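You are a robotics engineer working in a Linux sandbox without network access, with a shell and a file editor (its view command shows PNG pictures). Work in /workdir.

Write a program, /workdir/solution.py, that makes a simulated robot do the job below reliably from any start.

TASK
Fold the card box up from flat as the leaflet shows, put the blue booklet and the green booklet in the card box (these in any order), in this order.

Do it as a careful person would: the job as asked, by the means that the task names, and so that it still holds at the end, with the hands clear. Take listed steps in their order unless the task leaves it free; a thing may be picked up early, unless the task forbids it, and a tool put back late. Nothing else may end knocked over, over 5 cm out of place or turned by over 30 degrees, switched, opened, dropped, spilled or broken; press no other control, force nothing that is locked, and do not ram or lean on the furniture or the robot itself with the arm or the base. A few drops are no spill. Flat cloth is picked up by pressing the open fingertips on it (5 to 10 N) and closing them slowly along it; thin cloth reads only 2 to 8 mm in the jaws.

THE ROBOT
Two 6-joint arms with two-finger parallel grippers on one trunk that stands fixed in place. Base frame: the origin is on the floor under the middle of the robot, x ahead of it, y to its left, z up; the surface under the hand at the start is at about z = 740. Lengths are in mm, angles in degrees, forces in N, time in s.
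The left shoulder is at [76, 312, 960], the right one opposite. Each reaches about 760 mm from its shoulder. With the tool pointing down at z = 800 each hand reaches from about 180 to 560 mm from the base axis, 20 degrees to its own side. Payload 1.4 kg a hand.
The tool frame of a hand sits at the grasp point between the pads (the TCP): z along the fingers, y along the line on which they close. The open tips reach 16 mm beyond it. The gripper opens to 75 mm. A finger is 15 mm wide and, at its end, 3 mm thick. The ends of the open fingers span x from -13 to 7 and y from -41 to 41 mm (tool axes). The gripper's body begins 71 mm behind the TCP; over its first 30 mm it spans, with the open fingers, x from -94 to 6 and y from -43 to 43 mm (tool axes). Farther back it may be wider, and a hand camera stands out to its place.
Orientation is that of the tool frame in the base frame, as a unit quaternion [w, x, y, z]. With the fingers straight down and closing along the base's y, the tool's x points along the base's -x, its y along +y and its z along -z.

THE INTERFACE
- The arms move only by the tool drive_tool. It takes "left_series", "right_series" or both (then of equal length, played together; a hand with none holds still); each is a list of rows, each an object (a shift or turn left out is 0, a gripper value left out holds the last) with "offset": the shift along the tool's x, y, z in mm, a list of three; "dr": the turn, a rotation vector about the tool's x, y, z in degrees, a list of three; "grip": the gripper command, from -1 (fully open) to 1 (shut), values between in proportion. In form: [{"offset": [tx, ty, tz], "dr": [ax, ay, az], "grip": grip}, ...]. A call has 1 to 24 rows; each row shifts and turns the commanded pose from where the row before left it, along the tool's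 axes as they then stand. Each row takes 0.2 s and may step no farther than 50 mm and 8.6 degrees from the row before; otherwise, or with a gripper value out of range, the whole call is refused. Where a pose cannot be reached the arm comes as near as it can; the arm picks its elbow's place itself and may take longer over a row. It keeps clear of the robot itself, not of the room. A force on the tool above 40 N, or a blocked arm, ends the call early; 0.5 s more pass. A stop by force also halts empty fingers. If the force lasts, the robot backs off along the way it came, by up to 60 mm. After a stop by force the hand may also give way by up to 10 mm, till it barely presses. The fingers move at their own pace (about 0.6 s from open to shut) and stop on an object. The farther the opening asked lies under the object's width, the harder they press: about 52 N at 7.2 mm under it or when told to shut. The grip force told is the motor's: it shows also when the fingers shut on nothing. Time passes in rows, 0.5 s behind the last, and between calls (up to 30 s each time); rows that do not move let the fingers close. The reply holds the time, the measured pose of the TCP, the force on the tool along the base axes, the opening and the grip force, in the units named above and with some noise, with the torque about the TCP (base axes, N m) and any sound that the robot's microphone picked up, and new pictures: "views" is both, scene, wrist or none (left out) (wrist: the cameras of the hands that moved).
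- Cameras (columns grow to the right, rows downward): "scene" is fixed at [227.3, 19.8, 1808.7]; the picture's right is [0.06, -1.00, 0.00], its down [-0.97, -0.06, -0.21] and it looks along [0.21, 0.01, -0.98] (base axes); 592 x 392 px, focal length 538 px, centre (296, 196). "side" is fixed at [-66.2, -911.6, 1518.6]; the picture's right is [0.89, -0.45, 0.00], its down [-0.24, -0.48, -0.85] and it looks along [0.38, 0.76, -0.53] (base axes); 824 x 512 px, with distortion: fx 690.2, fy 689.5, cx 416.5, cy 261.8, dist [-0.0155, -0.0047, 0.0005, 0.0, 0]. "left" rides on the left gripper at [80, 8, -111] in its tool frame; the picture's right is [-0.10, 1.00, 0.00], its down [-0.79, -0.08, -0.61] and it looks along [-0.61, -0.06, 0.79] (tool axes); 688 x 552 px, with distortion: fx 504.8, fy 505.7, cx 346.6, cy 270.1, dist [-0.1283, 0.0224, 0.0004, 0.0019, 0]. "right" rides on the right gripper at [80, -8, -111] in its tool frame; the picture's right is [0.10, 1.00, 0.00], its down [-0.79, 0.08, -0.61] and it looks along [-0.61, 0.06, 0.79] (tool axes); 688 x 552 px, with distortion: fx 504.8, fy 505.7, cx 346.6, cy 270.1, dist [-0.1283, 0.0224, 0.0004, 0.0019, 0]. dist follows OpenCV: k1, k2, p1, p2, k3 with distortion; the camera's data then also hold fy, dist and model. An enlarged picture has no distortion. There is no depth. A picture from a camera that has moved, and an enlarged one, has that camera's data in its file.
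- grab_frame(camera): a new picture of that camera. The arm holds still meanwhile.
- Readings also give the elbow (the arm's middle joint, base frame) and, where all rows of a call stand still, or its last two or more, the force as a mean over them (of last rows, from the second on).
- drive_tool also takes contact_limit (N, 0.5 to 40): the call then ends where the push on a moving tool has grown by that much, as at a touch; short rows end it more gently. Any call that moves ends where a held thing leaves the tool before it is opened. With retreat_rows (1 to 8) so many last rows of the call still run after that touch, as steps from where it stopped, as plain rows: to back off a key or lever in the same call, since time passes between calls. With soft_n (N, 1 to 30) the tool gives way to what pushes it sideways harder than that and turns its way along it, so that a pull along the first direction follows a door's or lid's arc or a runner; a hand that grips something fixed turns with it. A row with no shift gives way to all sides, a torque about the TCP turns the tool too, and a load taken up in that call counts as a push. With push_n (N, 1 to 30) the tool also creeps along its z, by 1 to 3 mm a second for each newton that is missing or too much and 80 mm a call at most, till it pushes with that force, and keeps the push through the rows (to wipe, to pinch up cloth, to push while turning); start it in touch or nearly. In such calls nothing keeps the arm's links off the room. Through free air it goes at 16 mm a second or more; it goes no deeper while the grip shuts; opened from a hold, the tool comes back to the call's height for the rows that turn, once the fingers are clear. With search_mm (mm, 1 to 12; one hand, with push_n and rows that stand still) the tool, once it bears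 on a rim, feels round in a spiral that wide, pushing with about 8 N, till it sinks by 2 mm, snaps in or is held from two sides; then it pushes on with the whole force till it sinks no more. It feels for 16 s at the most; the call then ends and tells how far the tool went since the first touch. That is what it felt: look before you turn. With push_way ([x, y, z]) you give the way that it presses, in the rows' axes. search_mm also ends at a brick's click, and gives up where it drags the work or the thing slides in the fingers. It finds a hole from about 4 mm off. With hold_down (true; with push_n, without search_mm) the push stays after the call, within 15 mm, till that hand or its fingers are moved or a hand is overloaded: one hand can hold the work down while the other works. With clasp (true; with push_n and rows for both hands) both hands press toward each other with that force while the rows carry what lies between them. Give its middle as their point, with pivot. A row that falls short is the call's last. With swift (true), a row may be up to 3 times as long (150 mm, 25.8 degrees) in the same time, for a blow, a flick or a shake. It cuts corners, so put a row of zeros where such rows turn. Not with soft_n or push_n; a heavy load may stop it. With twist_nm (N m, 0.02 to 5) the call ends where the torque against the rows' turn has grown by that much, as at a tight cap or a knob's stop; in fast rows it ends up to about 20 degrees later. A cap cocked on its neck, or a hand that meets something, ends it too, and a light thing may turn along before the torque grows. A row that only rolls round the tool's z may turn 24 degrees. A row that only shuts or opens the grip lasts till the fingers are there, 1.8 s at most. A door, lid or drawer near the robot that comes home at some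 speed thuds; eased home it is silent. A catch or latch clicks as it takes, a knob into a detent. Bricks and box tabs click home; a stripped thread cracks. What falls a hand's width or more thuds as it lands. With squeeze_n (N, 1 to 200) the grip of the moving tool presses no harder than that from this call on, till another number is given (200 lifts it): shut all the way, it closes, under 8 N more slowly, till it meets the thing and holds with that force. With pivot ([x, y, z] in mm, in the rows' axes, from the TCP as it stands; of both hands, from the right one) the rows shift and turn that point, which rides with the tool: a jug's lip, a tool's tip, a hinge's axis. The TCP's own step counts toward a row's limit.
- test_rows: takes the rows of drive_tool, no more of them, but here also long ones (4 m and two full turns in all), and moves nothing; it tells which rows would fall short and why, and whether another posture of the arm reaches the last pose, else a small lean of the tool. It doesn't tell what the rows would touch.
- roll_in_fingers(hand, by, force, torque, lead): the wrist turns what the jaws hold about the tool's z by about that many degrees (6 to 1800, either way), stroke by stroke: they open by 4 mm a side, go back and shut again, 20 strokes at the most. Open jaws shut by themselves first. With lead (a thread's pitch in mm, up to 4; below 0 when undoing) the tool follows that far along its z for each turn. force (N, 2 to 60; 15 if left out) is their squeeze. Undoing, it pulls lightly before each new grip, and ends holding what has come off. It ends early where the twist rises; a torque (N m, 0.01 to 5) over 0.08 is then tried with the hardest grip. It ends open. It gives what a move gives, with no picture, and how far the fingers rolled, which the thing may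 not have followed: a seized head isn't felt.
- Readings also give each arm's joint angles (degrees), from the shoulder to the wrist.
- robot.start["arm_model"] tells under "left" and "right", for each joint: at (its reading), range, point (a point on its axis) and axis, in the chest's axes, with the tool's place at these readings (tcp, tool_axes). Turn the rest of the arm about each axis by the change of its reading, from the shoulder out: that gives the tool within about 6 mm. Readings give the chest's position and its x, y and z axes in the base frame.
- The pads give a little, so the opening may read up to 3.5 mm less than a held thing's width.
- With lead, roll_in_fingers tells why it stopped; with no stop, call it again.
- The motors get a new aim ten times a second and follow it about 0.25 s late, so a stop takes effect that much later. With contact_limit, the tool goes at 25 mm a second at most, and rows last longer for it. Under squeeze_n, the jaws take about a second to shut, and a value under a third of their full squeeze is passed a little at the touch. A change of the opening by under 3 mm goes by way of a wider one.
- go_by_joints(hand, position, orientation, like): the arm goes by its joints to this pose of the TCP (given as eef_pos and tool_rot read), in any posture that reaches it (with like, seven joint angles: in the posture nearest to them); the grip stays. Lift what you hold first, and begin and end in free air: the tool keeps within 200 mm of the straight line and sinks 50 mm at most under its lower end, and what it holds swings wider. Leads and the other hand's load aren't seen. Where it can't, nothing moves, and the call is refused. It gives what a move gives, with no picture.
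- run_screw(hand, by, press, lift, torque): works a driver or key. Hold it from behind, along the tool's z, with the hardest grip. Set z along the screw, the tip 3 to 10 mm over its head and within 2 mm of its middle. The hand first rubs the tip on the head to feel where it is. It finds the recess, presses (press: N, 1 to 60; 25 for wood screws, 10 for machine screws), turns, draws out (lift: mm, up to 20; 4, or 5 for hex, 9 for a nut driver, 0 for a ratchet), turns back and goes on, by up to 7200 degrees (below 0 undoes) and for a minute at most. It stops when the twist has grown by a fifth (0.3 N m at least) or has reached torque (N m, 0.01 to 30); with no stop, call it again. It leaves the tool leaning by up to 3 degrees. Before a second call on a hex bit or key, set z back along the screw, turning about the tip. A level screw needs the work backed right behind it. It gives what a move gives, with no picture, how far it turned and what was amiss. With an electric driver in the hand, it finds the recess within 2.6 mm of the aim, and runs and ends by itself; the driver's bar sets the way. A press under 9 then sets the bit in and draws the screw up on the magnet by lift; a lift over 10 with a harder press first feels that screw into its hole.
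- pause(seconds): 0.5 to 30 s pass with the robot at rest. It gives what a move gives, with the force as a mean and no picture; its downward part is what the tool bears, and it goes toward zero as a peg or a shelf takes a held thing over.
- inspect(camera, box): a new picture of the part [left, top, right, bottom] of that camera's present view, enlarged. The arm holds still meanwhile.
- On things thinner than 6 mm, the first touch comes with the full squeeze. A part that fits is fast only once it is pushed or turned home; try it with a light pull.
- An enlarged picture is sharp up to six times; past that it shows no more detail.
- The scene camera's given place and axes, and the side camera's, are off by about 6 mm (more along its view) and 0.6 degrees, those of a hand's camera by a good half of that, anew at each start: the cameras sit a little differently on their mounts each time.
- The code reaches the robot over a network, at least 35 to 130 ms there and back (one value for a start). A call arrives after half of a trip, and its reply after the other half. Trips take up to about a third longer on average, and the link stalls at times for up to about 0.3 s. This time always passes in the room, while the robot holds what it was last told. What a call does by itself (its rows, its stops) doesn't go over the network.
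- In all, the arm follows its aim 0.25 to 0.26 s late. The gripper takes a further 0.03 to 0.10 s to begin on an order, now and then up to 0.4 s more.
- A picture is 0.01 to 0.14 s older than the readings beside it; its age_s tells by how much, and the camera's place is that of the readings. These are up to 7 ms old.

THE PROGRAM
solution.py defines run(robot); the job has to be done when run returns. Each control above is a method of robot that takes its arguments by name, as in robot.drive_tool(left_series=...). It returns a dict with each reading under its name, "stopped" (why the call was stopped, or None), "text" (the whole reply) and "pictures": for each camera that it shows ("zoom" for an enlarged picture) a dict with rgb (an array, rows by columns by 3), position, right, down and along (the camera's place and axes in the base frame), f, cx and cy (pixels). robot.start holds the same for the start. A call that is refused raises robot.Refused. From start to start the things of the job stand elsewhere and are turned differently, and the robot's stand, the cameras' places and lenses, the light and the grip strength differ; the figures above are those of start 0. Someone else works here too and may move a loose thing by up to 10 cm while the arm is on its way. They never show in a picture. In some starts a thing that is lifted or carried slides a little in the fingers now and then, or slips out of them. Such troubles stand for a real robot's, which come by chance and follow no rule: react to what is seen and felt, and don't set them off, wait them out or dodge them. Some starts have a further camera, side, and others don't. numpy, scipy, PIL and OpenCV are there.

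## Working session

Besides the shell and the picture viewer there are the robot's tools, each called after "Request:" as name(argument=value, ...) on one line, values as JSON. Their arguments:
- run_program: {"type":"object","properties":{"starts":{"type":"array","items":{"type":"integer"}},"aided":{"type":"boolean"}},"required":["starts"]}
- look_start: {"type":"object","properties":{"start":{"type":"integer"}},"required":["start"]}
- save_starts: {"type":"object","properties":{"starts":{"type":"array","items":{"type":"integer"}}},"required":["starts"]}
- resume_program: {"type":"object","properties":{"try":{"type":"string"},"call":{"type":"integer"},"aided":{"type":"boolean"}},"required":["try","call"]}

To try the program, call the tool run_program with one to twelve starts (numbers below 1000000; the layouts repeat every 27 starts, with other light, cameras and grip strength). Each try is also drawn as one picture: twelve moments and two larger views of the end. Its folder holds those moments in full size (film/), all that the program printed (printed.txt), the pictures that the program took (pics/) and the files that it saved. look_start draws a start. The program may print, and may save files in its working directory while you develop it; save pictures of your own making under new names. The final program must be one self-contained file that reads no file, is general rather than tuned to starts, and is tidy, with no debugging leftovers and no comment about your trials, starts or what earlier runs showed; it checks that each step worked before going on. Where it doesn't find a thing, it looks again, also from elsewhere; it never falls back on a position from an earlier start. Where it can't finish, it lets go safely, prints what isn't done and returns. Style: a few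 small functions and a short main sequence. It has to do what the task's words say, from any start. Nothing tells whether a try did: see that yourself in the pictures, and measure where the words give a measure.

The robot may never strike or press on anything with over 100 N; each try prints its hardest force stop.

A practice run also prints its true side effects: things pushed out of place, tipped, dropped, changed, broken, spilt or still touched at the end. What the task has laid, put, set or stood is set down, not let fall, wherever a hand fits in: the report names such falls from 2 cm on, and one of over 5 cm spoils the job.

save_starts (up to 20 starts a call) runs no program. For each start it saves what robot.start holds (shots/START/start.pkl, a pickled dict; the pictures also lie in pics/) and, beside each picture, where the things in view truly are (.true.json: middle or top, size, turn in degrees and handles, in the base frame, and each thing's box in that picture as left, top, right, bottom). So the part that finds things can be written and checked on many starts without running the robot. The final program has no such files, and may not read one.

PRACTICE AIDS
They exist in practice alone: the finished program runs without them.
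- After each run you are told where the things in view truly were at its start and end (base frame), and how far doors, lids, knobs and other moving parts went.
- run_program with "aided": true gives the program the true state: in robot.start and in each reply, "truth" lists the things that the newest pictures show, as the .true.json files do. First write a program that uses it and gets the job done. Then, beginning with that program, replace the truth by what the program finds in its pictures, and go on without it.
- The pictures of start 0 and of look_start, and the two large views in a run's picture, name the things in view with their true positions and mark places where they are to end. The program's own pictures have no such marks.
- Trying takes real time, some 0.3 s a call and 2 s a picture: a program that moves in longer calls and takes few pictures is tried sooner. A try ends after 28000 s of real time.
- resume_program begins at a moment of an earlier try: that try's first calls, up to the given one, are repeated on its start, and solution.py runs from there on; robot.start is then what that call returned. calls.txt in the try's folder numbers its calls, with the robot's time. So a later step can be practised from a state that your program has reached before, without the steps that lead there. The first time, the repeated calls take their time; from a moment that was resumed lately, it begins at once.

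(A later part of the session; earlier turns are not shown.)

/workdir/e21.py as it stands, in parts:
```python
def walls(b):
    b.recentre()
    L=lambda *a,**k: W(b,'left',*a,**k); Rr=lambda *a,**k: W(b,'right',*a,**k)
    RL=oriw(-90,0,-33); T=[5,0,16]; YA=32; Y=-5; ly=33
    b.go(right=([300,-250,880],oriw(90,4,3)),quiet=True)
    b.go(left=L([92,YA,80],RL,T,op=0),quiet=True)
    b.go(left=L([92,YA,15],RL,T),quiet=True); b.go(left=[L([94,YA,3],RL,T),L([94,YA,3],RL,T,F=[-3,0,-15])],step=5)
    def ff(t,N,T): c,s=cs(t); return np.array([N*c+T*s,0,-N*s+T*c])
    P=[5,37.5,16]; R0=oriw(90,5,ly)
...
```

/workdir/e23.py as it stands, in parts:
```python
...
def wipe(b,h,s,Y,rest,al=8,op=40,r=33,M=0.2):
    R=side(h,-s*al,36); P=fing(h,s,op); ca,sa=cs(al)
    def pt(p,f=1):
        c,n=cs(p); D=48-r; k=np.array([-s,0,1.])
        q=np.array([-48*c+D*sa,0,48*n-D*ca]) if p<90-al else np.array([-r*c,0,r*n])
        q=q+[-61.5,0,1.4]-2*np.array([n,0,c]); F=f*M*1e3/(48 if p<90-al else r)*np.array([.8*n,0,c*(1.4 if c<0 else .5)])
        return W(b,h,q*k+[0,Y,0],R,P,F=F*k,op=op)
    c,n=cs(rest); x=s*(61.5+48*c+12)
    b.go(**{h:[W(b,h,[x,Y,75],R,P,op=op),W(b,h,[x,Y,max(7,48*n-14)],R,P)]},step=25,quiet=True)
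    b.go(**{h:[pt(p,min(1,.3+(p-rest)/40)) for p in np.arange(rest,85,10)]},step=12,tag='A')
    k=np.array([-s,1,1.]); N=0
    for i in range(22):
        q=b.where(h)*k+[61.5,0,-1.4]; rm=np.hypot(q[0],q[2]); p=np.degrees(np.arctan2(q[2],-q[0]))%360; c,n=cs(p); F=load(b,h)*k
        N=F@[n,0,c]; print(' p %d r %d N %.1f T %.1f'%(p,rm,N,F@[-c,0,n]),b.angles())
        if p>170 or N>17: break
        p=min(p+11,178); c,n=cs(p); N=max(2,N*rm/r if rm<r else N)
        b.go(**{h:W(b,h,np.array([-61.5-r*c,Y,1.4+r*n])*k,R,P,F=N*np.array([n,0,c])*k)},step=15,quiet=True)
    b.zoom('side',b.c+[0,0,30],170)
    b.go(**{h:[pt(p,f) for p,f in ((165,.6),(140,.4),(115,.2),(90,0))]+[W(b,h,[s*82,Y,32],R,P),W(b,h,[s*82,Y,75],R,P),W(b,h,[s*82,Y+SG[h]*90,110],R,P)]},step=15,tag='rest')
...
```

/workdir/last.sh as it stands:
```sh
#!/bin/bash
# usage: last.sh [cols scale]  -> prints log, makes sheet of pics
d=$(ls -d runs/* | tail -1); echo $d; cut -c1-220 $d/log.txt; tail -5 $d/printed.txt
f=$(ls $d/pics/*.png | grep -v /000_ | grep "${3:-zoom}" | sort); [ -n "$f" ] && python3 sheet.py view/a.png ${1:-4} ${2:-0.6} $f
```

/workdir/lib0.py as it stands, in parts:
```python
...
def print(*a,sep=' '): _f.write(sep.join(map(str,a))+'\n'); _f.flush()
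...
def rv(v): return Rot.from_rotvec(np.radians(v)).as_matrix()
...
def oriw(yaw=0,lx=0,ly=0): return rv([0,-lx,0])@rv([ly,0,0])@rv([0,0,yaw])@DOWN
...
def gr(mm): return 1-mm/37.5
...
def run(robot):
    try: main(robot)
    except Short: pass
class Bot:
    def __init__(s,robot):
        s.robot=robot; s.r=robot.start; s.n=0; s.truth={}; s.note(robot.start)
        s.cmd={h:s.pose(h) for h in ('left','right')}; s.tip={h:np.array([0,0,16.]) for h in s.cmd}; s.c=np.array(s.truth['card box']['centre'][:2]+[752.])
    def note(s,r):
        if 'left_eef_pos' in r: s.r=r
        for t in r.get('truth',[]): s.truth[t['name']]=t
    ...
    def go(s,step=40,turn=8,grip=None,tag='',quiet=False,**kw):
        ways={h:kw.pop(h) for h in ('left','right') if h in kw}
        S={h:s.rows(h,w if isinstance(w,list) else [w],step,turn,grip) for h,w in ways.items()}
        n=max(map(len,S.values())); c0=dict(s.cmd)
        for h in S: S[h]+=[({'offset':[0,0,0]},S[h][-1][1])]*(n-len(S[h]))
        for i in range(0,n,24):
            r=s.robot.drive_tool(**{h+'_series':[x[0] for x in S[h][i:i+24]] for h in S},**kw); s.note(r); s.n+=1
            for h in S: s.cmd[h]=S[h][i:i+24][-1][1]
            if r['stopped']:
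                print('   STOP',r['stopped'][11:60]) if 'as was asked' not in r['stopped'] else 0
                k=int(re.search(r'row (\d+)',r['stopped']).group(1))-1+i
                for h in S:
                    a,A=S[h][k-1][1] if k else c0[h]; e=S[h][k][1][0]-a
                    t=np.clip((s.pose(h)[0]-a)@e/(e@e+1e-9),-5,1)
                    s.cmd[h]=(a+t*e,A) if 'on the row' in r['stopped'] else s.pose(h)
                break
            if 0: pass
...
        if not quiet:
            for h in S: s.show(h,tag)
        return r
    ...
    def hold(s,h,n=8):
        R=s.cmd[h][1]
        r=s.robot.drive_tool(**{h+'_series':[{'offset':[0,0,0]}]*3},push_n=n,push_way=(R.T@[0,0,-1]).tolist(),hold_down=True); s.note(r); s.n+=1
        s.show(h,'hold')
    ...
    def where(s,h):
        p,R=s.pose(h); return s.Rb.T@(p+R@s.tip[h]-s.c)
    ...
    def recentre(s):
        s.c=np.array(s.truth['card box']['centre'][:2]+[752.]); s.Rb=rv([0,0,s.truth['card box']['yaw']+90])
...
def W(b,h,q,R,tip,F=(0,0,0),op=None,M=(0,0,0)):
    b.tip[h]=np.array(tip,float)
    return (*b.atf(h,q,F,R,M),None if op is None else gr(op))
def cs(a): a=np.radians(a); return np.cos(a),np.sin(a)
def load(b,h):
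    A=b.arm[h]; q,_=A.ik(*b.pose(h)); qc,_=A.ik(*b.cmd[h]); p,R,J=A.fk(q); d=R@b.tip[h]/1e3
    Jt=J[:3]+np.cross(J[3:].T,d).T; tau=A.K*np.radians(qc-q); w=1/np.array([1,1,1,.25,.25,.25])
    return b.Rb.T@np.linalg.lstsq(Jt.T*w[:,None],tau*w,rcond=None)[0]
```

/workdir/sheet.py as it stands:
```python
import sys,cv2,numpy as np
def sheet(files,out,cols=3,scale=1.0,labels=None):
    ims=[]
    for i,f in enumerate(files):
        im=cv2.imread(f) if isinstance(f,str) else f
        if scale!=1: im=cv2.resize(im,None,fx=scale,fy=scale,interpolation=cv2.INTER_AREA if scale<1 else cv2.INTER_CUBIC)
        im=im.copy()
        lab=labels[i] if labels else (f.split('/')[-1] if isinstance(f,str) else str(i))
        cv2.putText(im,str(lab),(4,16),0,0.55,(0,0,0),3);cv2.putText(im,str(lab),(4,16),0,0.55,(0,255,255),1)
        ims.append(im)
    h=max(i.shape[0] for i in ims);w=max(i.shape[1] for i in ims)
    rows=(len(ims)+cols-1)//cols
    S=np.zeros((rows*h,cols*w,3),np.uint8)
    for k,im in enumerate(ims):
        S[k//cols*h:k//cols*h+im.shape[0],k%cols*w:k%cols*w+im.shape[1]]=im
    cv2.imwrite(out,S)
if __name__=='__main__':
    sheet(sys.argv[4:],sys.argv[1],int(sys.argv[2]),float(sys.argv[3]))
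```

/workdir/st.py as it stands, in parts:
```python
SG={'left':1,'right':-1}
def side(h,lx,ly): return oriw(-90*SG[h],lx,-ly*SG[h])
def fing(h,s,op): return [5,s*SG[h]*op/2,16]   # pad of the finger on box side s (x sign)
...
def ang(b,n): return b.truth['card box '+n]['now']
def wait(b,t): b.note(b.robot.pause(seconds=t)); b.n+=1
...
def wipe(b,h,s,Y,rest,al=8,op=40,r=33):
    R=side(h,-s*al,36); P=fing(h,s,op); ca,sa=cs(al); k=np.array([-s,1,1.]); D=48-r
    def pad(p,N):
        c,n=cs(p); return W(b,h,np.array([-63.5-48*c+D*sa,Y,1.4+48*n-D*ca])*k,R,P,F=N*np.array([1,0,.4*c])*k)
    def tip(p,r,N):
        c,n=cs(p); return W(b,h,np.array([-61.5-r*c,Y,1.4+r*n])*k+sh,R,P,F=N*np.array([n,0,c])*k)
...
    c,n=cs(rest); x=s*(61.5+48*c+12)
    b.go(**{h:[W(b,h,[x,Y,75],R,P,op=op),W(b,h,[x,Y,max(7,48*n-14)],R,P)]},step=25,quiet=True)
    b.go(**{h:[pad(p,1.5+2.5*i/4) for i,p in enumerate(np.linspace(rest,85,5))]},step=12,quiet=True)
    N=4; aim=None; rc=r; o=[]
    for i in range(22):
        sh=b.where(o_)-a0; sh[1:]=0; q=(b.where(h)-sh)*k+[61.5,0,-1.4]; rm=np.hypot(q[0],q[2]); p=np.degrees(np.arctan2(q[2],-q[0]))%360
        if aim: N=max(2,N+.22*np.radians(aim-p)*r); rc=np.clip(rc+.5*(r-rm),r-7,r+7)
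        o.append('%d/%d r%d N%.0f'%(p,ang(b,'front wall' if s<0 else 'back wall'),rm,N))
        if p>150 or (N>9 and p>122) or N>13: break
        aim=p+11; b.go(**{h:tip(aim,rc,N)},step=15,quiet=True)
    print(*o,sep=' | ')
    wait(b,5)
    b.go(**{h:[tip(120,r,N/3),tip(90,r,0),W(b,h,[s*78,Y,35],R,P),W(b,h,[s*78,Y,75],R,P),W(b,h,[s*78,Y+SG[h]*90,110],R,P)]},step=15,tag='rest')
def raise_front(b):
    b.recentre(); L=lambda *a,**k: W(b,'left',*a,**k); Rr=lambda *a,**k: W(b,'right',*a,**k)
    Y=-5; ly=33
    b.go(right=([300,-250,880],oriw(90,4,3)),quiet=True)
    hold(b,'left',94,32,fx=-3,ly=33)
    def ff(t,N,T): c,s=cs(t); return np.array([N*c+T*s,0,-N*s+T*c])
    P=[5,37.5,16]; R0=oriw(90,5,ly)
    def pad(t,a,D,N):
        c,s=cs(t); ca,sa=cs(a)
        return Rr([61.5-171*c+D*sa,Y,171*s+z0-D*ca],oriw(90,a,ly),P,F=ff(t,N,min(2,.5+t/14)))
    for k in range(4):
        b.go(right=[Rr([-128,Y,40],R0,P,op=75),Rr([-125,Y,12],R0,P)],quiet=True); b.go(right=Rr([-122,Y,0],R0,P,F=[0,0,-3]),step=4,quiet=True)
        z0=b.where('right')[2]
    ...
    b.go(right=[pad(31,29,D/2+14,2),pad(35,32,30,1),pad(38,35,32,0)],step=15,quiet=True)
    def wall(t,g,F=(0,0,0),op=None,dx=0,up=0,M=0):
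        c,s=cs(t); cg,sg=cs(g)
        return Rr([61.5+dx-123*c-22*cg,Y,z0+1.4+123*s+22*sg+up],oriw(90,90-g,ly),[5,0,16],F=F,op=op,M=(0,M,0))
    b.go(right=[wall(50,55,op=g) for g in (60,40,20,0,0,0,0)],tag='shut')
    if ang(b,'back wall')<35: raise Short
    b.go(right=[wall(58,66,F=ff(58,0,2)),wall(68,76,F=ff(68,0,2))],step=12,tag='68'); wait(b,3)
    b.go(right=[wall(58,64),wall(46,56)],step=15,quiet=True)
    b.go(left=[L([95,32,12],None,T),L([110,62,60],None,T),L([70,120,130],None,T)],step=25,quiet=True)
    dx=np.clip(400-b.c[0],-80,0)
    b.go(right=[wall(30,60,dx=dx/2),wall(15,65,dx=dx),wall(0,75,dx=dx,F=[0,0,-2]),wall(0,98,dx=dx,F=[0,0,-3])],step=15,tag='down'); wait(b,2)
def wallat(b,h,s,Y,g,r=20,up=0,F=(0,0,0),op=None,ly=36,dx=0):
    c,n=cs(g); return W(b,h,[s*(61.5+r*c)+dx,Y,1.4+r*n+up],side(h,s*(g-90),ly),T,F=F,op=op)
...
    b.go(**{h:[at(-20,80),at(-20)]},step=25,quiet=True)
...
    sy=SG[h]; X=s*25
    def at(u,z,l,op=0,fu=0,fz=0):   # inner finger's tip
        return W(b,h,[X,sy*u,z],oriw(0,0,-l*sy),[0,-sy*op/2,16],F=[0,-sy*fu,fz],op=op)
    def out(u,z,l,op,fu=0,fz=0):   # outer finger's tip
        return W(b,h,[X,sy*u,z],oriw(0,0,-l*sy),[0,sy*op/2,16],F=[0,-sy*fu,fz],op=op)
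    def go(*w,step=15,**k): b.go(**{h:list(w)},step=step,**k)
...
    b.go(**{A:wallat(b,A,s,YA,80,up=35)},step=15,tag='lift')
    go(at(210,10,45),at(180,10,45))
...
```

Request:
run_program(starts=[2], aided=true)

```text
start 2: the program ran to its end; ended at 76 s after 41 calls; force stops 0; side effects: order box front is still touched; picture: runs/045_start2/film.png
truly, at the start (base frame, mm): card box middle [416.0, 18.0, 753.0], turned -90.0 degrees; blue booklet middle [472.0, 320.0, 763.0], turned -59.0 degrees; card box inside top [420.0, 18.0, 755.0], turned -90.0 degrees; green booklet middle [397.0, -329.0, 762.0], turned 54.0 degrees; card box right front ear middle [332.0, -100.0, 753.0], turned to 0.0 degrees (shut 90.0, open 0.0); card box left front ear middle [331.0, 134.0, 753.0], turned to 0.0 degrees (shut 90.0, open 0.0); card box right outer wall middle [417.0, -100.0, 753.0], turned to 0.0 degrees (shut 90.0, open 0.0); card box right wall top middle [417.0, -127.0, 753.0], turned to 0.0 degrees (shut 90.0, open 0.0); card box front wall middle [330.0, 17.0, 753.0], turned to -0.0 degrees (shut 90.0, open 0.0); card box left outer wall middle [415.0, 135.0, 753.0], turned to 0.0 degrees (shut 90.0, open 0.0); card box left wall top middle [415.0, 163.0, 753.0], turned to 0.0 degrees (shut 90.0, open 0.0); card box right inner wall middle [417.0, -154.0, 753.0], turned to 0.0 degrees (shut 90.0, open 0.0); card box left inner wall middle [415.0, 189.0, 753.0], turned to 0.0 degrees (shut 90.0, open 0.0); blue work board middle [406.0, 18.0, 746.0], turned -90.0 degrees; card box right back ear middle [501.0, -99.0, 753.0], turned to 0.0 degrees (shut 90.0, open 0.0); card box left back ear middle [500.0, 135.0, 753.0], turned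 to 0.0 degrees (shut 90.0, open 0.0)
truly, at the end (base frame, mm): card box middle [469.0, 42.0, 786.0], turned -93.0 degrees; blue booklet middle [472.0, 320.0, 763.0], turned -59.0 degrees; card box inside top [473.0, 41.0, 787.0], turned -93.0 degrees; green booklet middle [397.0, -329.0, 762.0], turned 54.0 degrees; card box front wall middle [398.0, 41.0, 823.0], turned to 48.2 degrees (shut 90.0, open 0.0); card box left front ear middle [411.0, 155.0, 840.0], turned to 13.0 degrees (shut 90.0, open 0.0); card box left outer wall middle [475.0, 158.0, 802.0], turned to -0.1 degrees (shut 90.0, open 0.0); card box left wall top middle [477.0, 185.0, 806.0], turned to 0.0 degrees (shut 90.0, open 0.0); blue work board middle [406.0, 18.0, 746.0], turned -90.0 degrees; card box left inner wall middle [478.0, 212.0, 809.0], turned to 0.0 degrees (shut 90.0, open 0.0); card box right front ear middle [392.0, -75.0, 806.0], turned to -0.0 degrees (shut 90.0, open 0.0); card box left back ear middle [545.0, 153.0, 807.0], turned to -1.1 degrees (shut 90.0, open 0.0); card box right outer wall middle [463.0, -75.0, 771.0], turned to 2.2 degrees (shut 90.0, open 0.0); card box back wall middle [539.0, 37.0, 793.0], turned to 79.0 degrees (shut 90.0, open 0.0); card box right wall top middle [461.0, -102.0, 769.0], turned to 2.2 degrees (shut 90.0, open 0.0); card box right inner wall middle [461.0, -129.0, 768.0], turned to 1.7 degrees (shut 90.0, open 0.0)
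truly, parts that move: card box right front ear turns from 90 (shut) to 0 (open) degrees: 0 at the start, 0 to 0 on the way, -0 at the end; card box left front ear turns from 90 (shut) to 0 (open) degrees: 0 at the start, 0 to 14 on the way, 13 at the end; card box right outer wall turns from 90 (shut) to 0 (open) degrees: 0 at the start, 0 to 2.2 on the way, 2.2 at the end; card box right wall top turns from 90 (shut) to 0 (open) degrees: 0 at the start, 0 to 2.2 on the way, 2.2 at the end; card box front wall turns from 90 (shut) to 0 (open) degrees: -0 at the start, -0 to 92.2 on the way, 48.2 at the end; card box left outer wall turns from 90 (shut) to 0 (open) degrees: 0 at the start, -0.1 to 1 on the way, -0.1 at the end; card box left wall top turns from 90 (shut) to 0 (open) degrees: 0 at the start, 0 to 0 on the way, 0 at the end; card box right inner wall turns from 90 (shut) to 0 (open) degrees: 0 at the start, 0 to 1.7 on the way, 1.7 at the end
```

```bash
cd /workdir; ./last.sh 2 0.6
```

```text
runs/045_start2
3 hold l [88 32 1] e [63 -34 60] F [0 0 16] op 0   box 0 0 2 y0 t0
7 flick r [-81 -9 92] e [-49 -1 -21] F [-9 -2 1] op 75  fw=4 bw=29 box 8 0 33 y0 t30
12 shut r [-36 -6 107] e [-6 -1 -7] F [0 0 0] op 2  fw=8 bw=44 box 19 -1 47 y1 t46
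13 68 r [12 -6 139] e [-13 -3 -9] F [-3 -1 -1] op 2  fw=2 bw=68 box 40 0 60 y1 t70
17 down r [-66 -6 26] e [12 7 11] F [-4 -1 4] op 2  fw=92 bw=37 box -4 1 1 y1 t0
19 anchor r [-71 -7 21] e [38 44 42] F [-1 1 12] op 2  fw=72 bw=37 box 0 0 1 y2 t0
82/71 r34 N4 | 89/77 r33 N5 | 92/79 r32 N6 | 95/81 r31 N7 | 99/83 r30 N7 | 111/92 r28 N7 | 119/103 r29 N8 | 126/110 r29 N8 | 139/129 r31 N8 | 144/135 r31 N9 | 147/136 r30 N10
32 N10 p147 r30 l [36 49 18] e [67 -19 26] F [5 1 6] op 41  fw=73 rbe=-2 lbe=-2 bw=136 box -4 2 1 y3 t0
33 N14 p148 r30 l [33 50 16] e [87 -28 33] F [8 0 9] op 40  fw=73 rbe=-3 lbe=-3 bw=138 box -4 2 1 y3 t0
34 N18 p153 r31 l [31 50 13] e [100 -38 43] F [8 0 16] op 41  fw=73 rbe=-6 lbe=-6 bw=140 box -4 2 1 y3 t0
   STOP row 2 (left hand): the arm was blocked; the comma
35 N24 p158 r32 l [59 48 14] e [0 0 0] F [4 -1 0] op 40  fw=71 bw=90 box -1 7 3 y4 t1
36 N30 p99 r12 l [-137 80 38] e [41 -6 -23] F [13 -1 0] op 41  fw=77 bw=79 box -45 29 1 y15 t0
40 rest l [23 128 86] e [-50 -8 -20] F [-4 -3 -3] op 40  lfe=5 row=2 fw=46 bw=79 box 64 30 42 y-3 t18
```

```bash
cd /workdir
python3 - <<'E'
s=open('st.py').read()
a=s.index("    for N in (10,14,18,24,30)"); e=s.index("    b.go(**{h:[tip(140")
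s=s[:a]+"    wait(b,5)\n"+s[e:]
s=s.replace("[tip(140,r,6),tip(115,r,2),","[tip(120,r,N/3),")
s=s.replace("q=b.where(h)*k+[61.5,0,-1.4]; rm","sh=b.where(o_)-a0; sh[1:]=0; q=(b.where(h)-sh)*k+[61.5,0,-1.4]; rm")
s=s.replace("    c,n=cs(rest); x=","    o_='left' if h=='right' else 'right'; a0=b.where(o_)\n    c,n=cs(rest); x=")
s=s.replace("np.array([-61.5-r*c,Y,1.4+r*n])*k,R,P","np.array([-61.5-r*c,Y,1.4+r*n])*k+sh,R,P")
a=s.index("def walls")
s=s[:a]+'''def ear(b,h,sx,t=1.5,op=56,g=88):
    sy=SG[h]; R=side(h,0,27); P=fing(h,-sx,op); P[0]=-2
    def at(p,z=24,r=38,off=9):
        c,s=cs(p); return W(b,h,[sx*(65-r*s+off*c),sy*(90+r*c+off*s),z],R,P,op=op)
    mid=lambda o,z=22,x=60: W(b,h,[sx*x,sy*62,z],R,[-2,0,16],op=o)
    b.go(**{h:[at(-20,80),at(-20)]},step=25,quiet=True)
    b.go(**{h:[at(p) for p in range(0,121,15)]+[mid(op)]},step=12,tag='ear')
    b.go(**{h:[mid(o) for o in (40,25,12,8,8,8)]},tag='pinch'); wait(b,t)
    b.go(**{h:[mid(o) for o in (20,35,45)]+[mid(45,80)]},step=15,tag='rest')
def grip(b,h,Y,g,g2=88,P=8,s=-1):
    b.go(**{h:[wallat(b,h,s,Y,g,r=80,op=40),wallat(b,h,s,Y,g)]},step=20,quiet=True)
    b.go(**{h:[wallat(b,h,s,Y,g,op=o) for o in (25,12,0,0,0)]},tag='grip')
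def release(b,h,Y,g,s=-1):
    b.go(**{h:[wallat(b,h,s,Y,g)]+[wallat(b,h,s,Y,g,op=o) for o in (15,30,30)]+[wallat(b,h,s,Y,g,r=80),W(b,h,[s*50,Y+SG[h]*110,120],None,T)]},step=20,tag='released')
def flap(b,h,A,YA,s=-1):
    sy=SG[h]; X=s*25
    def at(u,z,l,op=0,fu=0,fz=0):   # inner finger's tip
        return W(b,h,[X,sy*u,z],oriw(0,0,-l*sy),[0,-sy*op/2,16],F=[0,-sy*fu,fz],op=op)
    def out(u,z,l,op,fu=0,fz=0):   # outer finger's tip
        return W(b,h,[X,sy*u,z],oriw(0,0,-l*sy),[0,sy*op/2,16],F=[0,-sy*fu,fz],op=op)
    def go(*w,step=15,**k): b.go(**{h:list(w)},step=step,**k)
    zoom=lambda: b.zoom('side',b.c+[0,sy*80,30],120)
    go(at(170,110,10),at(214,70,45),at(214,14,45),step=30,quiet=True)
    b.go(**{A:wallat(b,A,s,YA,80,up=35)},step=15,tag='lift')
    go(at(210,10,45),at(180,10,45))
    b.go(**{A:[wallat(b,A,s,YA,80),wallat(b,A,s,YA,78,F=[0,0,-8])],h:[at(177,15,45),at(174,26,45,fu=.5,fz=1)]},step=15,quiet=True)
    go(at(165,43,45,fu=1,fz=1),at(152,59,45,fu=1,fz=1),at(135,72,45,fu=1.5,fz=.5)); go(at(135,72,45,25,fu=1.5),*[at(135,72,45,50,fu=1.5)]*3,quiet=True)
    go(at(115,81,45,50,fu=2),at(96,83,45,50,fu=2.5))
    b.go(**{A:wallat(b,A,s,YA,92,F=[0,0,-8])},step=15,tag='upright')
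    go(at(78,82,45,50,fu=2.5,fz=-1)); go(at(65,71,40,50,fu=2,fz=-3)); go(at(57,55,30,48,fu=1,fz=-5)); zoom()
    go(out(96,26,20,44,1,-6)); go(out(96,24,10,40,1,-6)); zoom()
    go(out(96,20,0,32,1,-6)); go(out(96,16,0,24,0,-6)); go(*[out(96,16,0,16,0,-6)]*3); go(*[out(96,14,0,11,0,-6)]*3); zoom(); go(*[out(95,14,0,0,0,-6)]*4)
    go(out(95,14,0,0,0,0),*[out(101,16,0,24)]*3); go(out(101,90,0,24)); zoom()
'''
open('st.py','w').write(s)
E
cat > e29.py <<'E'
def main(robot):
    b=Bot(robot); raise_front(b); b.recentre(); Y=b.where('right')[1]
    b.go(right=wallat(b,'right',-1,Y,75,r=22,ly=33,F=[1,0,-12]),step=15,tag='anchor')
    wipe(b,'left',1,45,ang(b,'back wall')); b.recentre(); Y=b.where('right')[1]
    b.go(right=wallat(b,'right',-1,Y,90,r=22,ly=33,F=[0,0,-8]),step=15,tag='anchor')
    ear(b,'left',1); ear(b,'left',-1); b.recentre(); Y=b.where('right')[1]
    grip(b,'left',50,88); release(b,'right',Y,88); b.go(left=wallat(b,'left',-1,50,90,F=[0,0,-8]),step=15,quiet=True); b.recentre()
    ear(b,'right',-1); ear(b,'right',1); b.zoom('side',b.c+[0,0,20],170); b.recentre(); print(b.c,b.where('left'))
    flap(b,'right','left',b.where('left')[1])
E
sed -i "s/        if not quiet:/            if 0: pass\n        if r['stopped'] and 'as was asked' not in r['stopped']: s.show(h,'ABORT'); raise Short\n        if not quiet:/" lib0.py
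cat lib0.py st.py e29.py > solution.py
```

```text
(no output)
```

Request:
run_program(starts=[2], aided=true)

```text
start 2: the program ran to its end; ended at 98 s after 44 calls; force stops 1, the hardest at 40 N; side effects: order box front is still touched; picture: runs/046_start2/film.png
truly, at the start (base frame, mm): card box middle [416.0, 18.0, 753.0], turned -90.0 degrees; blue booklet middle [472.0, 320.0, 763.0], turned -59.0 degrees; card box inside top [420.0, 18.0, 755.0], turned -90.0 degrees; green booklet middle [397.0, -329.0, 762.0], turned 54.0 degrees; card box right front ear middle [332.0, -100.0, 753.0], turned to 0.0 degrees (shut 90.0, open 0.0); card box left front ear middle [331.0, 134.0, 753.0], turned to 0.0 degrees (shut 90.0, open 0.0); card box right outer wall middle [417.0, -100.0, 753.0], turned to 0.0 degrees (shut 90.0, open 0.0); card box right wall top middle [417.0, -127.0, 753.0], turned to 0.0 degrees (shut 90.0, open 0.0); card box front wall middle [330.0, 17.0, 753.0], turned to -0.0 degrees (shut 90.0, open 0.0); card box left outer wall middle [415.0, 135.0, 753.0], turned to 0.0 degrees (shut 90.0, open 0.0); card box left wall top middle [415.0, 163.0, 753.0], turned to 0.0 degrees (shut 90.0, open 0.0); card box right inner wall middle [417.0, -154.0, 753.0], turned to 0.0 degrees (shut 90.0, open 0.0); card box left inner wall middle [415.0, 189.0, 753.0], turned to 0.0 degrees (shut 90.0, open 0.0); blue work board middle [406.0, 18.0, 746.0], turned -90.0 degrees; card box right back ear middle [501.0, -99.0, 753.0], turned to 0.0 degrees (shut 90.0, open 0.0); card box left back ear middle [500.0, 135.0, 753.0], turned to 0.0 degrees (shut 90.0, open 0.0)
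truly, at the end (base frame, mm): card box middle [415.0, 16.0, 754.0], turned -86.0 degrees; blue booklet middle [472.0, 320.0, 763.0], turned -59.0 degrees; card box inside top [419.0, 17.0, 756.0], turned -86.0 degrees; green booklet middle [397.0, -329.0, 762.0], turned 54.0 degrees; card box front wall middle [352.0, 12.0, 779.0], turned to 86.4 degrees (shut 90.0, open 0.0); card box left front ear middle [373.0, 106.0, 779.0], turned to 84.5 degrees (shut 90.0, open 0.0); blue work board middle [406.0, 18.0, 746.0], turned -90.0 degrees; card box left outer wall middle [407.0, 134.0, 755.0], turned to 0.1 degrees (shut 90.0, open 0.0); card box right front ear middle [359.0, -104.0, 777.0], turned to -0.0 degrees (shut 90.0, open 0.0); card box left back ear middle [451.0, 104.0, 783.0], turned to 100.7 degrees (shut 90.0, open 0.0); card box left wall top middle [406.0, 161.0, 755.0], turned to 0.0 degrees (shut 90.0, open 0.0); card box back wall middle [482.0, 20.0, 777.0], turned to 74.8 degrees (shut 90.0, open 0.0); card box right outer wall middle [422.0, -101.0, 754.0], turned to 0.3 degrees (shut 90.0, open 0.0); card box left inner wall middle [404.0, 188.0, 755.0], turned to -0.0 degrees (shut 90.0, open 0.0); card box right wall top middle [424.0, -128.0, 754.0], turned to -0.0 degrees (shut 90.0, open 0.0); card box right back ear middle [490.0, -96.0, 775.0], turned to -1.3 degrees (shut 90.0, open 0.0)
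truly, parts that move: card box right front ear turns from 90 (shut) to 0 (open) degrees: 0 at the start, 0 to 0 on the way, -0 at the end; card box left front ear turns from 90 (shut) to 0 (open) degrees: 0 at the start, 0 to 152.3 on the way, 84.5 at the end; card box right outer wall turns from 90 (shut) to 0 (open) degrees: 0 at the start, 0 to 0.8 on the way, 0.3 at the end; card box right wall top turns from 90 (shut) to 0 (open) degrees: 0 at the start, 0 to 0 on the way, -0 at the end; card box front wall turns from 90 (shut) to 0 (open) degrees: -0 at the start, -0 to 92.3 on the way, 86.4 at the end; card box left outer wall turns from 90 (shut) to 0 (open) degrees: 0 at the start, 0 to 0.9 on the way, 0.1 at the end; card box left wall top turns from 90 (shut) to 0 (open) degrees: 0 at the start, 0 to 0 on the way, 0 at the end; card box right inner wall turns from 90 (shut) to 0 (open) degrees: 0 at the start, 0 to 0 on the way, -0 at the end
```

```bash
cd /workdir; ./last.sh 3 0.45 | tail -n +7
```

```text
19 anchor r [-70 -7 22] e [32 42 41] F [-3 1 13] op 2  fw=73 bw=37 box 0 0 1 y1 t0
82/71 r34 N4 | 87/76 r33 N5 | 90/78 r32 N6 | 94/81 r31 N7 | 98/84 r30 N8 | 108/96 r29 N8 | 120/110 r27 N8 | 127/119 r28 N8 | 140/134 r29 N8 | 141/135 r28 N9
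32 rest l [76 137 106] e [-2 2 -4] F [-3 -1 0] op 40  fw=73 bw=78 box -2 2 1 y2 t0
33 anchor r [-64 -7 25] e [16 24 27] F [-3 0 9] op 2  fw=86 bw=78 box 0 0 1 y2 t0
35 ear l [60 66 23] e [0 4 1] F [-3 1 1] op 56  fw=86 lbe=130 bw=80 box 0 0 1 y3 t0
36 pinch l [61 65 23] e [1 3 1] F [2 0 1] op 7  fw=86 lbe=172 bw=86 box 0 0 1 y3 t0
38 rest l [60 65 76] e [0 3 -4] F [1 0 -1] op 45  fw=86 lbe=101 bw=74 box 0 0 1 y3 t0
40 ear l [-59 82 19] e [0 20 -3] F [-1 9 2] op 56  lfe=107 fw=87 lbe=100 bw=74 box 0 -1 1 y3 t0
41 pinch l [-63 81 19] e [-4 18 -3] F [0 8 1] op 8  lfe=152 fw=86 lbe=100 bw=74 box 2 -2 1 y3 t0
43 rest l [-58 67 81] e [2 5 1] F [2 0 0] op 45  lfe=84 fw=87 lbe=100 bw=74 box 1 -4 1 y3 t0
   STOP row 6 (left hand): the force on the tool passed i
44 ABORT l [-61 56 59] e [0 0 0] F [0 0 0] op 40  lfe=84 fw=86 lbe=100 bw=74 box 4 -1 2 y4 t0
```

```bash
cd /workdir
python3 - <<'E'
s=open('st.py').read()
s=s.replace("Y=-5; ly=33","Y=-32; ly=33").replace("hold(b,'left',94,32,fx=-3,ly=33)","hold(b,'left',94,5,fx=-3,ly=33)").replace("L([95,32,12],None,T),L([110,62,60],None,T)","L([95,5,12],None,T),L([110,40,60],None,T)")
s=s.replace("sy=SG[h]; R=side(h,0,27); P=fing(h,-sx,op)","sy=SG[h]; R=side(h,0,32); P=fing(h,-sx,op)")
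s=s.replace("def ear(b,h,sx,t=1.5","def ear(b,h,sx,t=1")
s=s.replace("(40,25,12,8,8,8)]","(40,25,13,13,13)]")
s=s.replace("[mid(o) for o in (20,35,45)]+[mid(45,80)]","[mid(o,x=64-o/2) for o in (20,35,45)]+[mid(45,30,x=39),mid(45,80,x=50)]")
open('st.py','w').write(s)
E
cat > e29.py <<'E'
def main(robot):
    b=Bot(robot); raise_front(b); b.recentre(); Y=b.where('right')[1]
    b.go(right=wallat(b,'right',-1,Y,75,r=22,ly=33,F=[1,0,-12]),step=15,tag='anchor')
    wipe(b,'left',1,20,ang(b,'back wall')); b.recentre(); Y=b.where('right')[1]
    b.go(right=wallat(b,'right',-1,Y,90,r=22,ly=33,F=[0,0,-8]),step=15,tag='anchor')
    ear(b,'left',-1); ear(b,'left',1); b.go(left=W(b,'left',[0,140,120],None,T),quiet=True); b.recentre(); Y=b.where('right')[1]
    release(b,'right',Y,65); b.recentre()
    grip(b,'left',32,ang(b,'front wall')+5); b.go(left=[wallat(b,'left',-1,32,90),wallat(b,'left',-1,32,90,F=[0,0,-8])],step=15,tag='anchor'); b.recentre()
    ear(b,'right',-1); ear(b,'right',1); b.zoom('side',b.c+[0,0,20],170); b.recentre(); print(b.c,b.where('left'))
    flap(b,'right','left',b.where('left')[1])
E
cat lib0.py st.py e29.py > solution.py
```

```text
(no output)
```

Request:
run_program(starts=[2], aided=true)

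```text
start 2: the program ran to its end; ended at 162 s after 84 calls; force stops 0; side effects: order box front is still touched; picture: runs/047_start2/film.png
truly, at the start (base frame, mm): card box middle [416.0, 18.0, 753.0], turned -90.0 degrees; blue booklet middle [472.0, 320.0, 763.0], turned -59.0 degrees; card box inside top [420.0, 18.0, 755.0], turned -90.0 degrees; green booklet middle [397.0, -329.0, 762.0], turned 54.0 degrees; card box right front ear middle [332.0, -100.0, 753.0], turned to 0.0 degrees (shut 90.0, open 0.0); card box left front ear middle [331.0, 134.0, 753.0], turned to 0.0 degrees (shut 90.0, open 0.0); card box right outer wall middle [417.0, -100.0, 753.0], turned to 0.0 degrees (shut 90.0, open 0.0); card box right wall top middle [417.0, -127.0, 753.0], turned to 0.0 degrees (shut 90.0, open 0.0); card box front wall middle [330.0, 17.0, 753.0], turned to -0.0 degrees (shut 90.0, open 0.0); card box left outer wall middle [415.0, 135.0, 753.0], turned to 0.0 degrees (shut 90.0, open 0.0); card box left wall top middle [415.0, 163.0, 753.0], turned to 0.0 degrees (shut 90.0, open 0.0); card box right inner wall middle [417.0, -154.0, 753.0], turned to 0.0 degrees (shut 90.0, open 0.0); card box left inner wall middle [415.0, 189.0, 753.0], turned to 0.0 degrees (shut 90.0, open 0.0); blue work board middle [406.0, 18.0, 746.0], turned -90.0 degrees; card box right back ear middle [501.0, -99.0, 753.0], turned to 0.0 degrees (shut 90.0, open 0.0); card box left back ear middle [500.0, 135.0, 753.0], turned to 0.0 degrees (shut 90.0, open 0.0)
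truly, at the end (base frame, mm): card box middle [423.0, 31.0, 754.0], turned -83.0 degrees; blue booklet middle [472.0, 320.0, 763.0], turned -59.0 degrees; card box inside top [427.0, 31.0, 755.0], turned -83.0 degrees; green booklet middle [397.0, -330.0, 762.0], turned 54.0 degrees; card box front wall middle [363.0, 24.0, 778.0], turned to 92.0 degrees (shut 90.0, open 0.0); card box right inner wall middle [435.0, -71.0, 809.0], turned to 63.9 degrees (shut 90.0, open 0.0); card box left front ear middle [379.0, 117.0, 775.0], turned to 87.9 degrees (shut 90.0, open 0.0); card box right wall top middle [437.0, -92.0, 795.0], turned to 35.3 degrees (shut 90.0, open 0.0); card box right front ear middle [400.0, -62.0, 775.0], turned to 89.6 degrees (shut 90.0, open 0.0); blue work board middle [406.0, 18.0, 746.0], turned -90.0 degrees; card box right outer wall middle [436.0, -77.0, 772.0], turned to 51.4 degrees (shut 90.0, open 0.0); card box right back ear middle [472.0, -55.0, 781.0], turned to 88.2 degrees (shut 90.0, open 0.0); card box left outer wall middle [409.0, 148.0, 754.0], turned to 0.5 degrees (shut 90.0, open 0.0); card box left back ear middle [451.0, 123.0, 781.0], turned to 92.7 degrees (shut 90.0, open 0.0); card box left wall top middle [406.0, 175.0, 754.0], turned to -0.0 degrees (shut 90.0, open 0.0); card box back wall middle [488.0, 39.0, 777.0], turned to 80.1 degrees (shut 90.0, open 0.0)
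truly, parts that move: card box right front ear turns from 90 (shut) to 0 (open) degrees: 0 at the start, 0 to 164.5 on the way, 89.6 at the end; card box left front ear turns from 90 (shut) to 0 (open) degrees: 0 at the start, 0 to 159.3 on the way, 87.9 at the end; card box right outer wall turns from 90 (shut) to 0 (open) degrees: 0 at the start, 0 to 90.9 on the way, 51.4 at the end; card box right wall top turns from 90 (shut) to 0 (open) degrees: 0 at the start, 0 to 68.1 on the way, 35.3 at the end; card box front wall turns from 90 (shut) to 0 (open) degrees: -0 at the start, -0 to 92.3 on the way, 92 at the end; card box left outer wall turns from 90 (shut) to 0 (open) degrees: 0 at the start, 0 to 0.6 on the way, 0.5 at the end; card box left wall top turns from 90 (shut) to 0 (open) degrees: 0 at the start, 0 to 0 on the way, -0 at the end; card box right inner wall turns from 90 (shut) to 0 (open) degrees: 0 at the start, 0 to 114.5 on the way, 63.9 at the end
```

```bash
cd /workdir; ./last.sh 3 0.45
```

```text
runs/047_start2
3 hold l [88 4 1] e [64 -38 64] F [1 0 15] op 0   box 0 0 2 y0 t0
7 flick r [-81 -36 92] e [-49 -2 -23] F [-7 0 0] op 75  fw=4 bw=29 box 8 0 33 y1 t30
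12 shut r [-37 -34 106] e [-6 -2 -8] F [0 0 0] op 2  fw=9 bw=43 box 18 -1 46 y1 t45
13 68 r [13 -34 139] e [-12 -4 -8] F [-5 -2 -3] op 2  fw=2 bw=68 box 40 0 60 y1 t70
17 down r [-66 -33 26] e [12 7 11] F [-4 -1 4] op 2  fw=92 bw=36 box -4 2 2 y1 t0
19 anchor r [-70 -35 21] e [33 39 37] F [-1 0 14] op 2  fw=73 bw=36 box -2 0 2 y2 t0
81/69 r33 N4 | 89/75 r33 N4 | 92/78 r31 N5 | 94/80 r32 N6 | 98/81 r31 N7 | 104/90 r29 N8 | 118/106 r28 N8 | 127/116 r28 N8 | 135/127 r29 N8 | 142/135 r29 N9 | 143/136 r29 N10
33 rest l [77 110 107] e [-1 0 -3] F [5 -2 0] op 40  fw=73 rbe=-2 bw=79 box -3 2 1 y3 t0
34 anchor r [-64 -34 24] e [15 23 24] F [-3 0 8] op 2  fw=87 bw=79 box 0 0 1 y3 t0
36 ear l [-61 67 23] e [-1 5 1] F [0 1 1] op 56  lfe=127 fw=87 bw=79 box 0 0 1 y3 t0
37 pinch l [-60 65 23] e [0 3 1] F [0 0 1] op 13  lfe=159 fw=87 bw=79 box 0 0 1 y3 t0
39 rest l [-50 64 79] e [0 2 -1] F [2 -1 -2] op 45  lfe=88 fw=87 bw=79 box 0 0 1 y3 t0
41 ear l [60 66 23] e [0 4 1] F [-1 0 0] op 56  lfe=88 fw=87 lbe=130 bw=79 box 0 0 1 y4 t0
42 pinch l [61 64 24] e [1 2 2] F [-1 1 0] op 13  lfe=88 fw=87 lbe=164 bw=82 box 0 0 1 y4 t0
44 rest l [49 65 77] e [-1 3 -3] F [1 -2 -1] op 45  lfe=88 fw=87 lbe=93 bw=80 box 0 0 1 y4 t0
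46 released r [-51 -143 116] e [-1 0 -4] F [0 1 -1] op 30  lfe=88 fw=49 lbe=92 bw=79 box 8 2 1 y6 t0
48 grip l [-73 34 20] e [0 2 2] F [0 -1 1] op 2  lfe=88 fw=54 lbe=92 bw=79 box 0 -1 2 y5 t0
49 anchor l [-60 35 20] e [23 -19 21] F [-2 1 8] op 2  lfe=88 fw=89 lbe=92 bw=79 box 3 -1 1 y6 t0
51 ear r [-61 -66 23] e [-1 -4 1] F [0 -1 1] op 56  rfe=137 lfe=88 fw=89 lbe=92 bw=79 box 0 0 1 y6 t0
52 pinch r [-58 -62 22] e [2 0 0] F [0 0 1] op 13  rfe=164 lfe=88 fw=89 lbe=92 bw=79 box 1 0 1 y6 t0
54 rest r [-50 -64 78] e [0 -2 -2] F [0 0 -2] op 45  rfe=97 lfe=88 fw=89 lbe=92 bw=79 box 1 0 1 y6 t0
56 ear r [61 -67 24] e [1 -5 2] F [-3 -2 0] op 56  rfe=97 lfe=88 fw=89 rbe=133 lbe=92 bw=79 box 1 0 1 y6 t0
57 pinch r [62 -63 24] e [2 -1 2] F [3 0 0] op 15  rfe=97 lfe=88 fw=89 rbe=166 lbe=92 bw=83 box 1 0 1 y6 t0
59 rest r [50 -63 76] e [0 -1 -4] F [-2 0 0] op 45  rfe=97 lfe=88 fw=89 rbe=94 lbe=92 bw=80 box 2 1 1 y6 t0
[422 24 752] [-63.7 35.1 20.1]
62 lift l [-62 37 56] e [3 2 0] F [4 -1 -1] op 2  rfe=97 lfe=88 fw=64 rbe=94 lbe=92 bw=79 box 1 4 19 y6 t16
63  r [-27 -181 6] e [-2 -2 -4] F [2 0 -1] op 0  rfe=97 lfe=88 fw=64 rbe=94 lbe=92 bw=79 box 1 4 18 y6 t16
65  r [-25 -136 70] e [2 -7 -7] F [-1 -1 -1] op 0  rfe=97 lfe=88 row=47 rwt=8 fw=79 riw=7 rbe=94 lbe=92 bw=79 box 1 8 1 y7 t0
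67  r [-25 -93 84] e [2 -4 -3] F [4 -2 -2] op 50  rfe=97 lfe=88 row=83 rwt=5 fw=79 riw=4 rbe=94 lbe=92 bw=79 box 1 8 1 y7 t0
68 upright l [-62 41 20] e [19 -15 21] F [-2 1 4] op 2  rfe=97 lfe=88 row=83 rwt=5 fw=92 riw=4 rbe=93 lbe=92 bw=79 box 1 8 1 y7 t0
69  r [-26 -78 83] e [2 -5 1] F [3 -2 1] op 50  rfe=97 lfe=88 row=90 rwt=10 fw=92 riw=8 rbe=93 lbe=92 bw=79 box 1 8 1 y7 t0
70  r [-26 -65 74] e [2 0 11] F [-3 -2 4] op 51  rfe=99 lfe=88 row=90 rwt=34 fw=92 riw=13 rbe=93 lbe=92 bw=79 box 1 8 1 y7 t0
71  r [-26 -58 57] e [3 6 18] F [-1 -2 4] op 47  rfe=98 lfe=88 row=90 rwt=62 fw=92 riw=20 rbe=95 lbe=92 bw=80 box 1 8 1 y7 t0
73  r [-26 -94 29] e [3 4 19] F [-5 -3 6] op 44  rfe=97 lfe=88 row=90 rwt=68 fw=92 riw=39 rbe=95 lbe=92 bw=80 box 1 8 1 y7 t0
74  r [-25 -88 22] e [3 7 14] F [-2 -1 3] op 40  rfe=97 lfe=88 row=90 rwt=64 fw=91 riw=62 rbe=94 lbe=92 bw=80 box 1 8 1 y7 t0
76  r [-24 -88 13] e [2 4 9] F [4 2 3] op 33  rfe=95 lfe=88 row=88 rwt=63 fw=91 riw=86 rbe=90 lbe=92 bw=81 box 1 8 1 y7 t0
77  r [-23 -91 10] e [5 7 9] F [5 4 4] op 22  rfe=93 lfe=87 row=89 rwt=62 fw=91 riw=100 rbe=90 lbe=92 bw=81 box 1 8 1 y7 t0
78  r [-23 -91 8] e [4 8 7] F [1 2 2] op 16  rfe=89 lfe=87 row=89 rwt=64 fw=91 riw=107 rbe=89 lbe=92 bw=82 box 1 8 1 y7 t0
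79  r [-23 -91 7] e [4 9 9] F [2 2 2] op 11  rfe=89 lfe=87 row=90 rwt=64 fw=91 riw=113 rbe=89 lbe=92 bw=83 box 1 8 1 y7 t0
81  r [-23 -86 7] e [4 13 8] F [2 4 4] op 9  rfe=89 lfe=87 row=90 rwt=65 fw=91 riw=114 rbe=89 lbe=92 bw=83 box 1 8 2 y7 t0
82  r [-24 -96 14] e [1 5 -2] F [0 0 -1] op 25  rfe=89 lfe=87 row=89 rwt=59 fw=91 riw=107 rbe=89 lbe=92 bw=82 box 1 8 1 y7 t0
83  r [-26 -100 86] e [-1 1 -4] F [-1 0 -1] op 25  rfe=89 lfe=87 row=51 rwt=35 fw=92 riw=63 rbe=88 lbe=92 bw=80 box 1 7 2 y7 t0
```

```bash
cd /workdir
python3 - <<'E'
s=open('lib0.py').read()
s=s.replace("""    try: main(robot)
    except Short: pass
""","""    try: main(robot)
    except Short: pass
    finally: pickle.dump(HIST,open('hist.pkl','wb'))
HIST={}; STATE=None
""")
s=s.replace("s.c=np.array(s.truth['card box']['centre'][:2]+[752.])\n    def note","s.c=np.array(s.truth['card box']['centre'][:2]+[752.])\n        if STATE: s.n,s.cmd,s.c,s.Rb,s.nom,s.tip=pickle.loads(STATE)\n    def note")
s=s.replace("        if r['stopped'] and 'as was asked'","        HIST[s.n]=pickle.dumps((s.n,s.cmd,s.c,s.Rb,s.nom,s.tip))\n        if r['stopped'] and 'as was asked'")
open('lib0.py','w').write(s)
E
cat > res.py <<'E'
import sys,glob,pickle
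H=pickle.load(open(glob.glob('runs/%s_*/hist.pkl'%sys.argv[1])[0],'rb')); print('STATE=%r'%H[int(sys.argv[2])])
E
cat > e30.py <<'E'
def main(robot):
    b=Bot(robot); h='right'; sy=-1; X=-25; b.only='right'
    b.c=np.array([422.,24,752]); b.Rb=rv([0,0,6])
    def out(u,z,l,op,fu=0,fz=0,g=None):   # outer finger's tip
        w=W(b,h,[X,sy*u,z],oriw(0,0,-l*sy),[0,sy*op/2,16],F=[0,-sy*fu,fz],op=op)
        return w if g is None else (*w[:2],gr(g))
    def go(*w,step=15,**k): b.go(**{h:list(w)},step=step,**k); print('      bw',ang(b,'back wall'),'grip',b.r[h+'_finger_force'])
    b.cmd[h]=out(96,26,20,44,1,-6)[:2]
    go(out(90,32,10,36,0,-4)); go(out(88,34,0,28,0,-3)); go(*[out(87,34,0,10,0,-2,g=0)]*5,squeeze_n=15)
    for f in (8,14,20,26,30): go(*[out(87,30,0,10,0,-f,g=0)]*2,step=4)
    b.zoom('side',b.c+[0,sy*80,30],120)
    go(out(87,20,0,10,0,0,g=0),*[out(94,20,0,24)]*3,squeeze_n=200); go(out(94,90,0,24)); b.zoom('side',b.c+[0,sy*80,30],120)
E
cat lib0.py st.py e30.py > solution.py; sed -n 70,76p runs/047*/calls.txt
```

```text
70 148.9 s drive_tool
71 150.3 s drive_tool
72 150.4 s inspect
73 151.4 s drive_tool
74 152.3 s drive_tool
75 152.4 s inspect
76 153.5 s drive_tool
```

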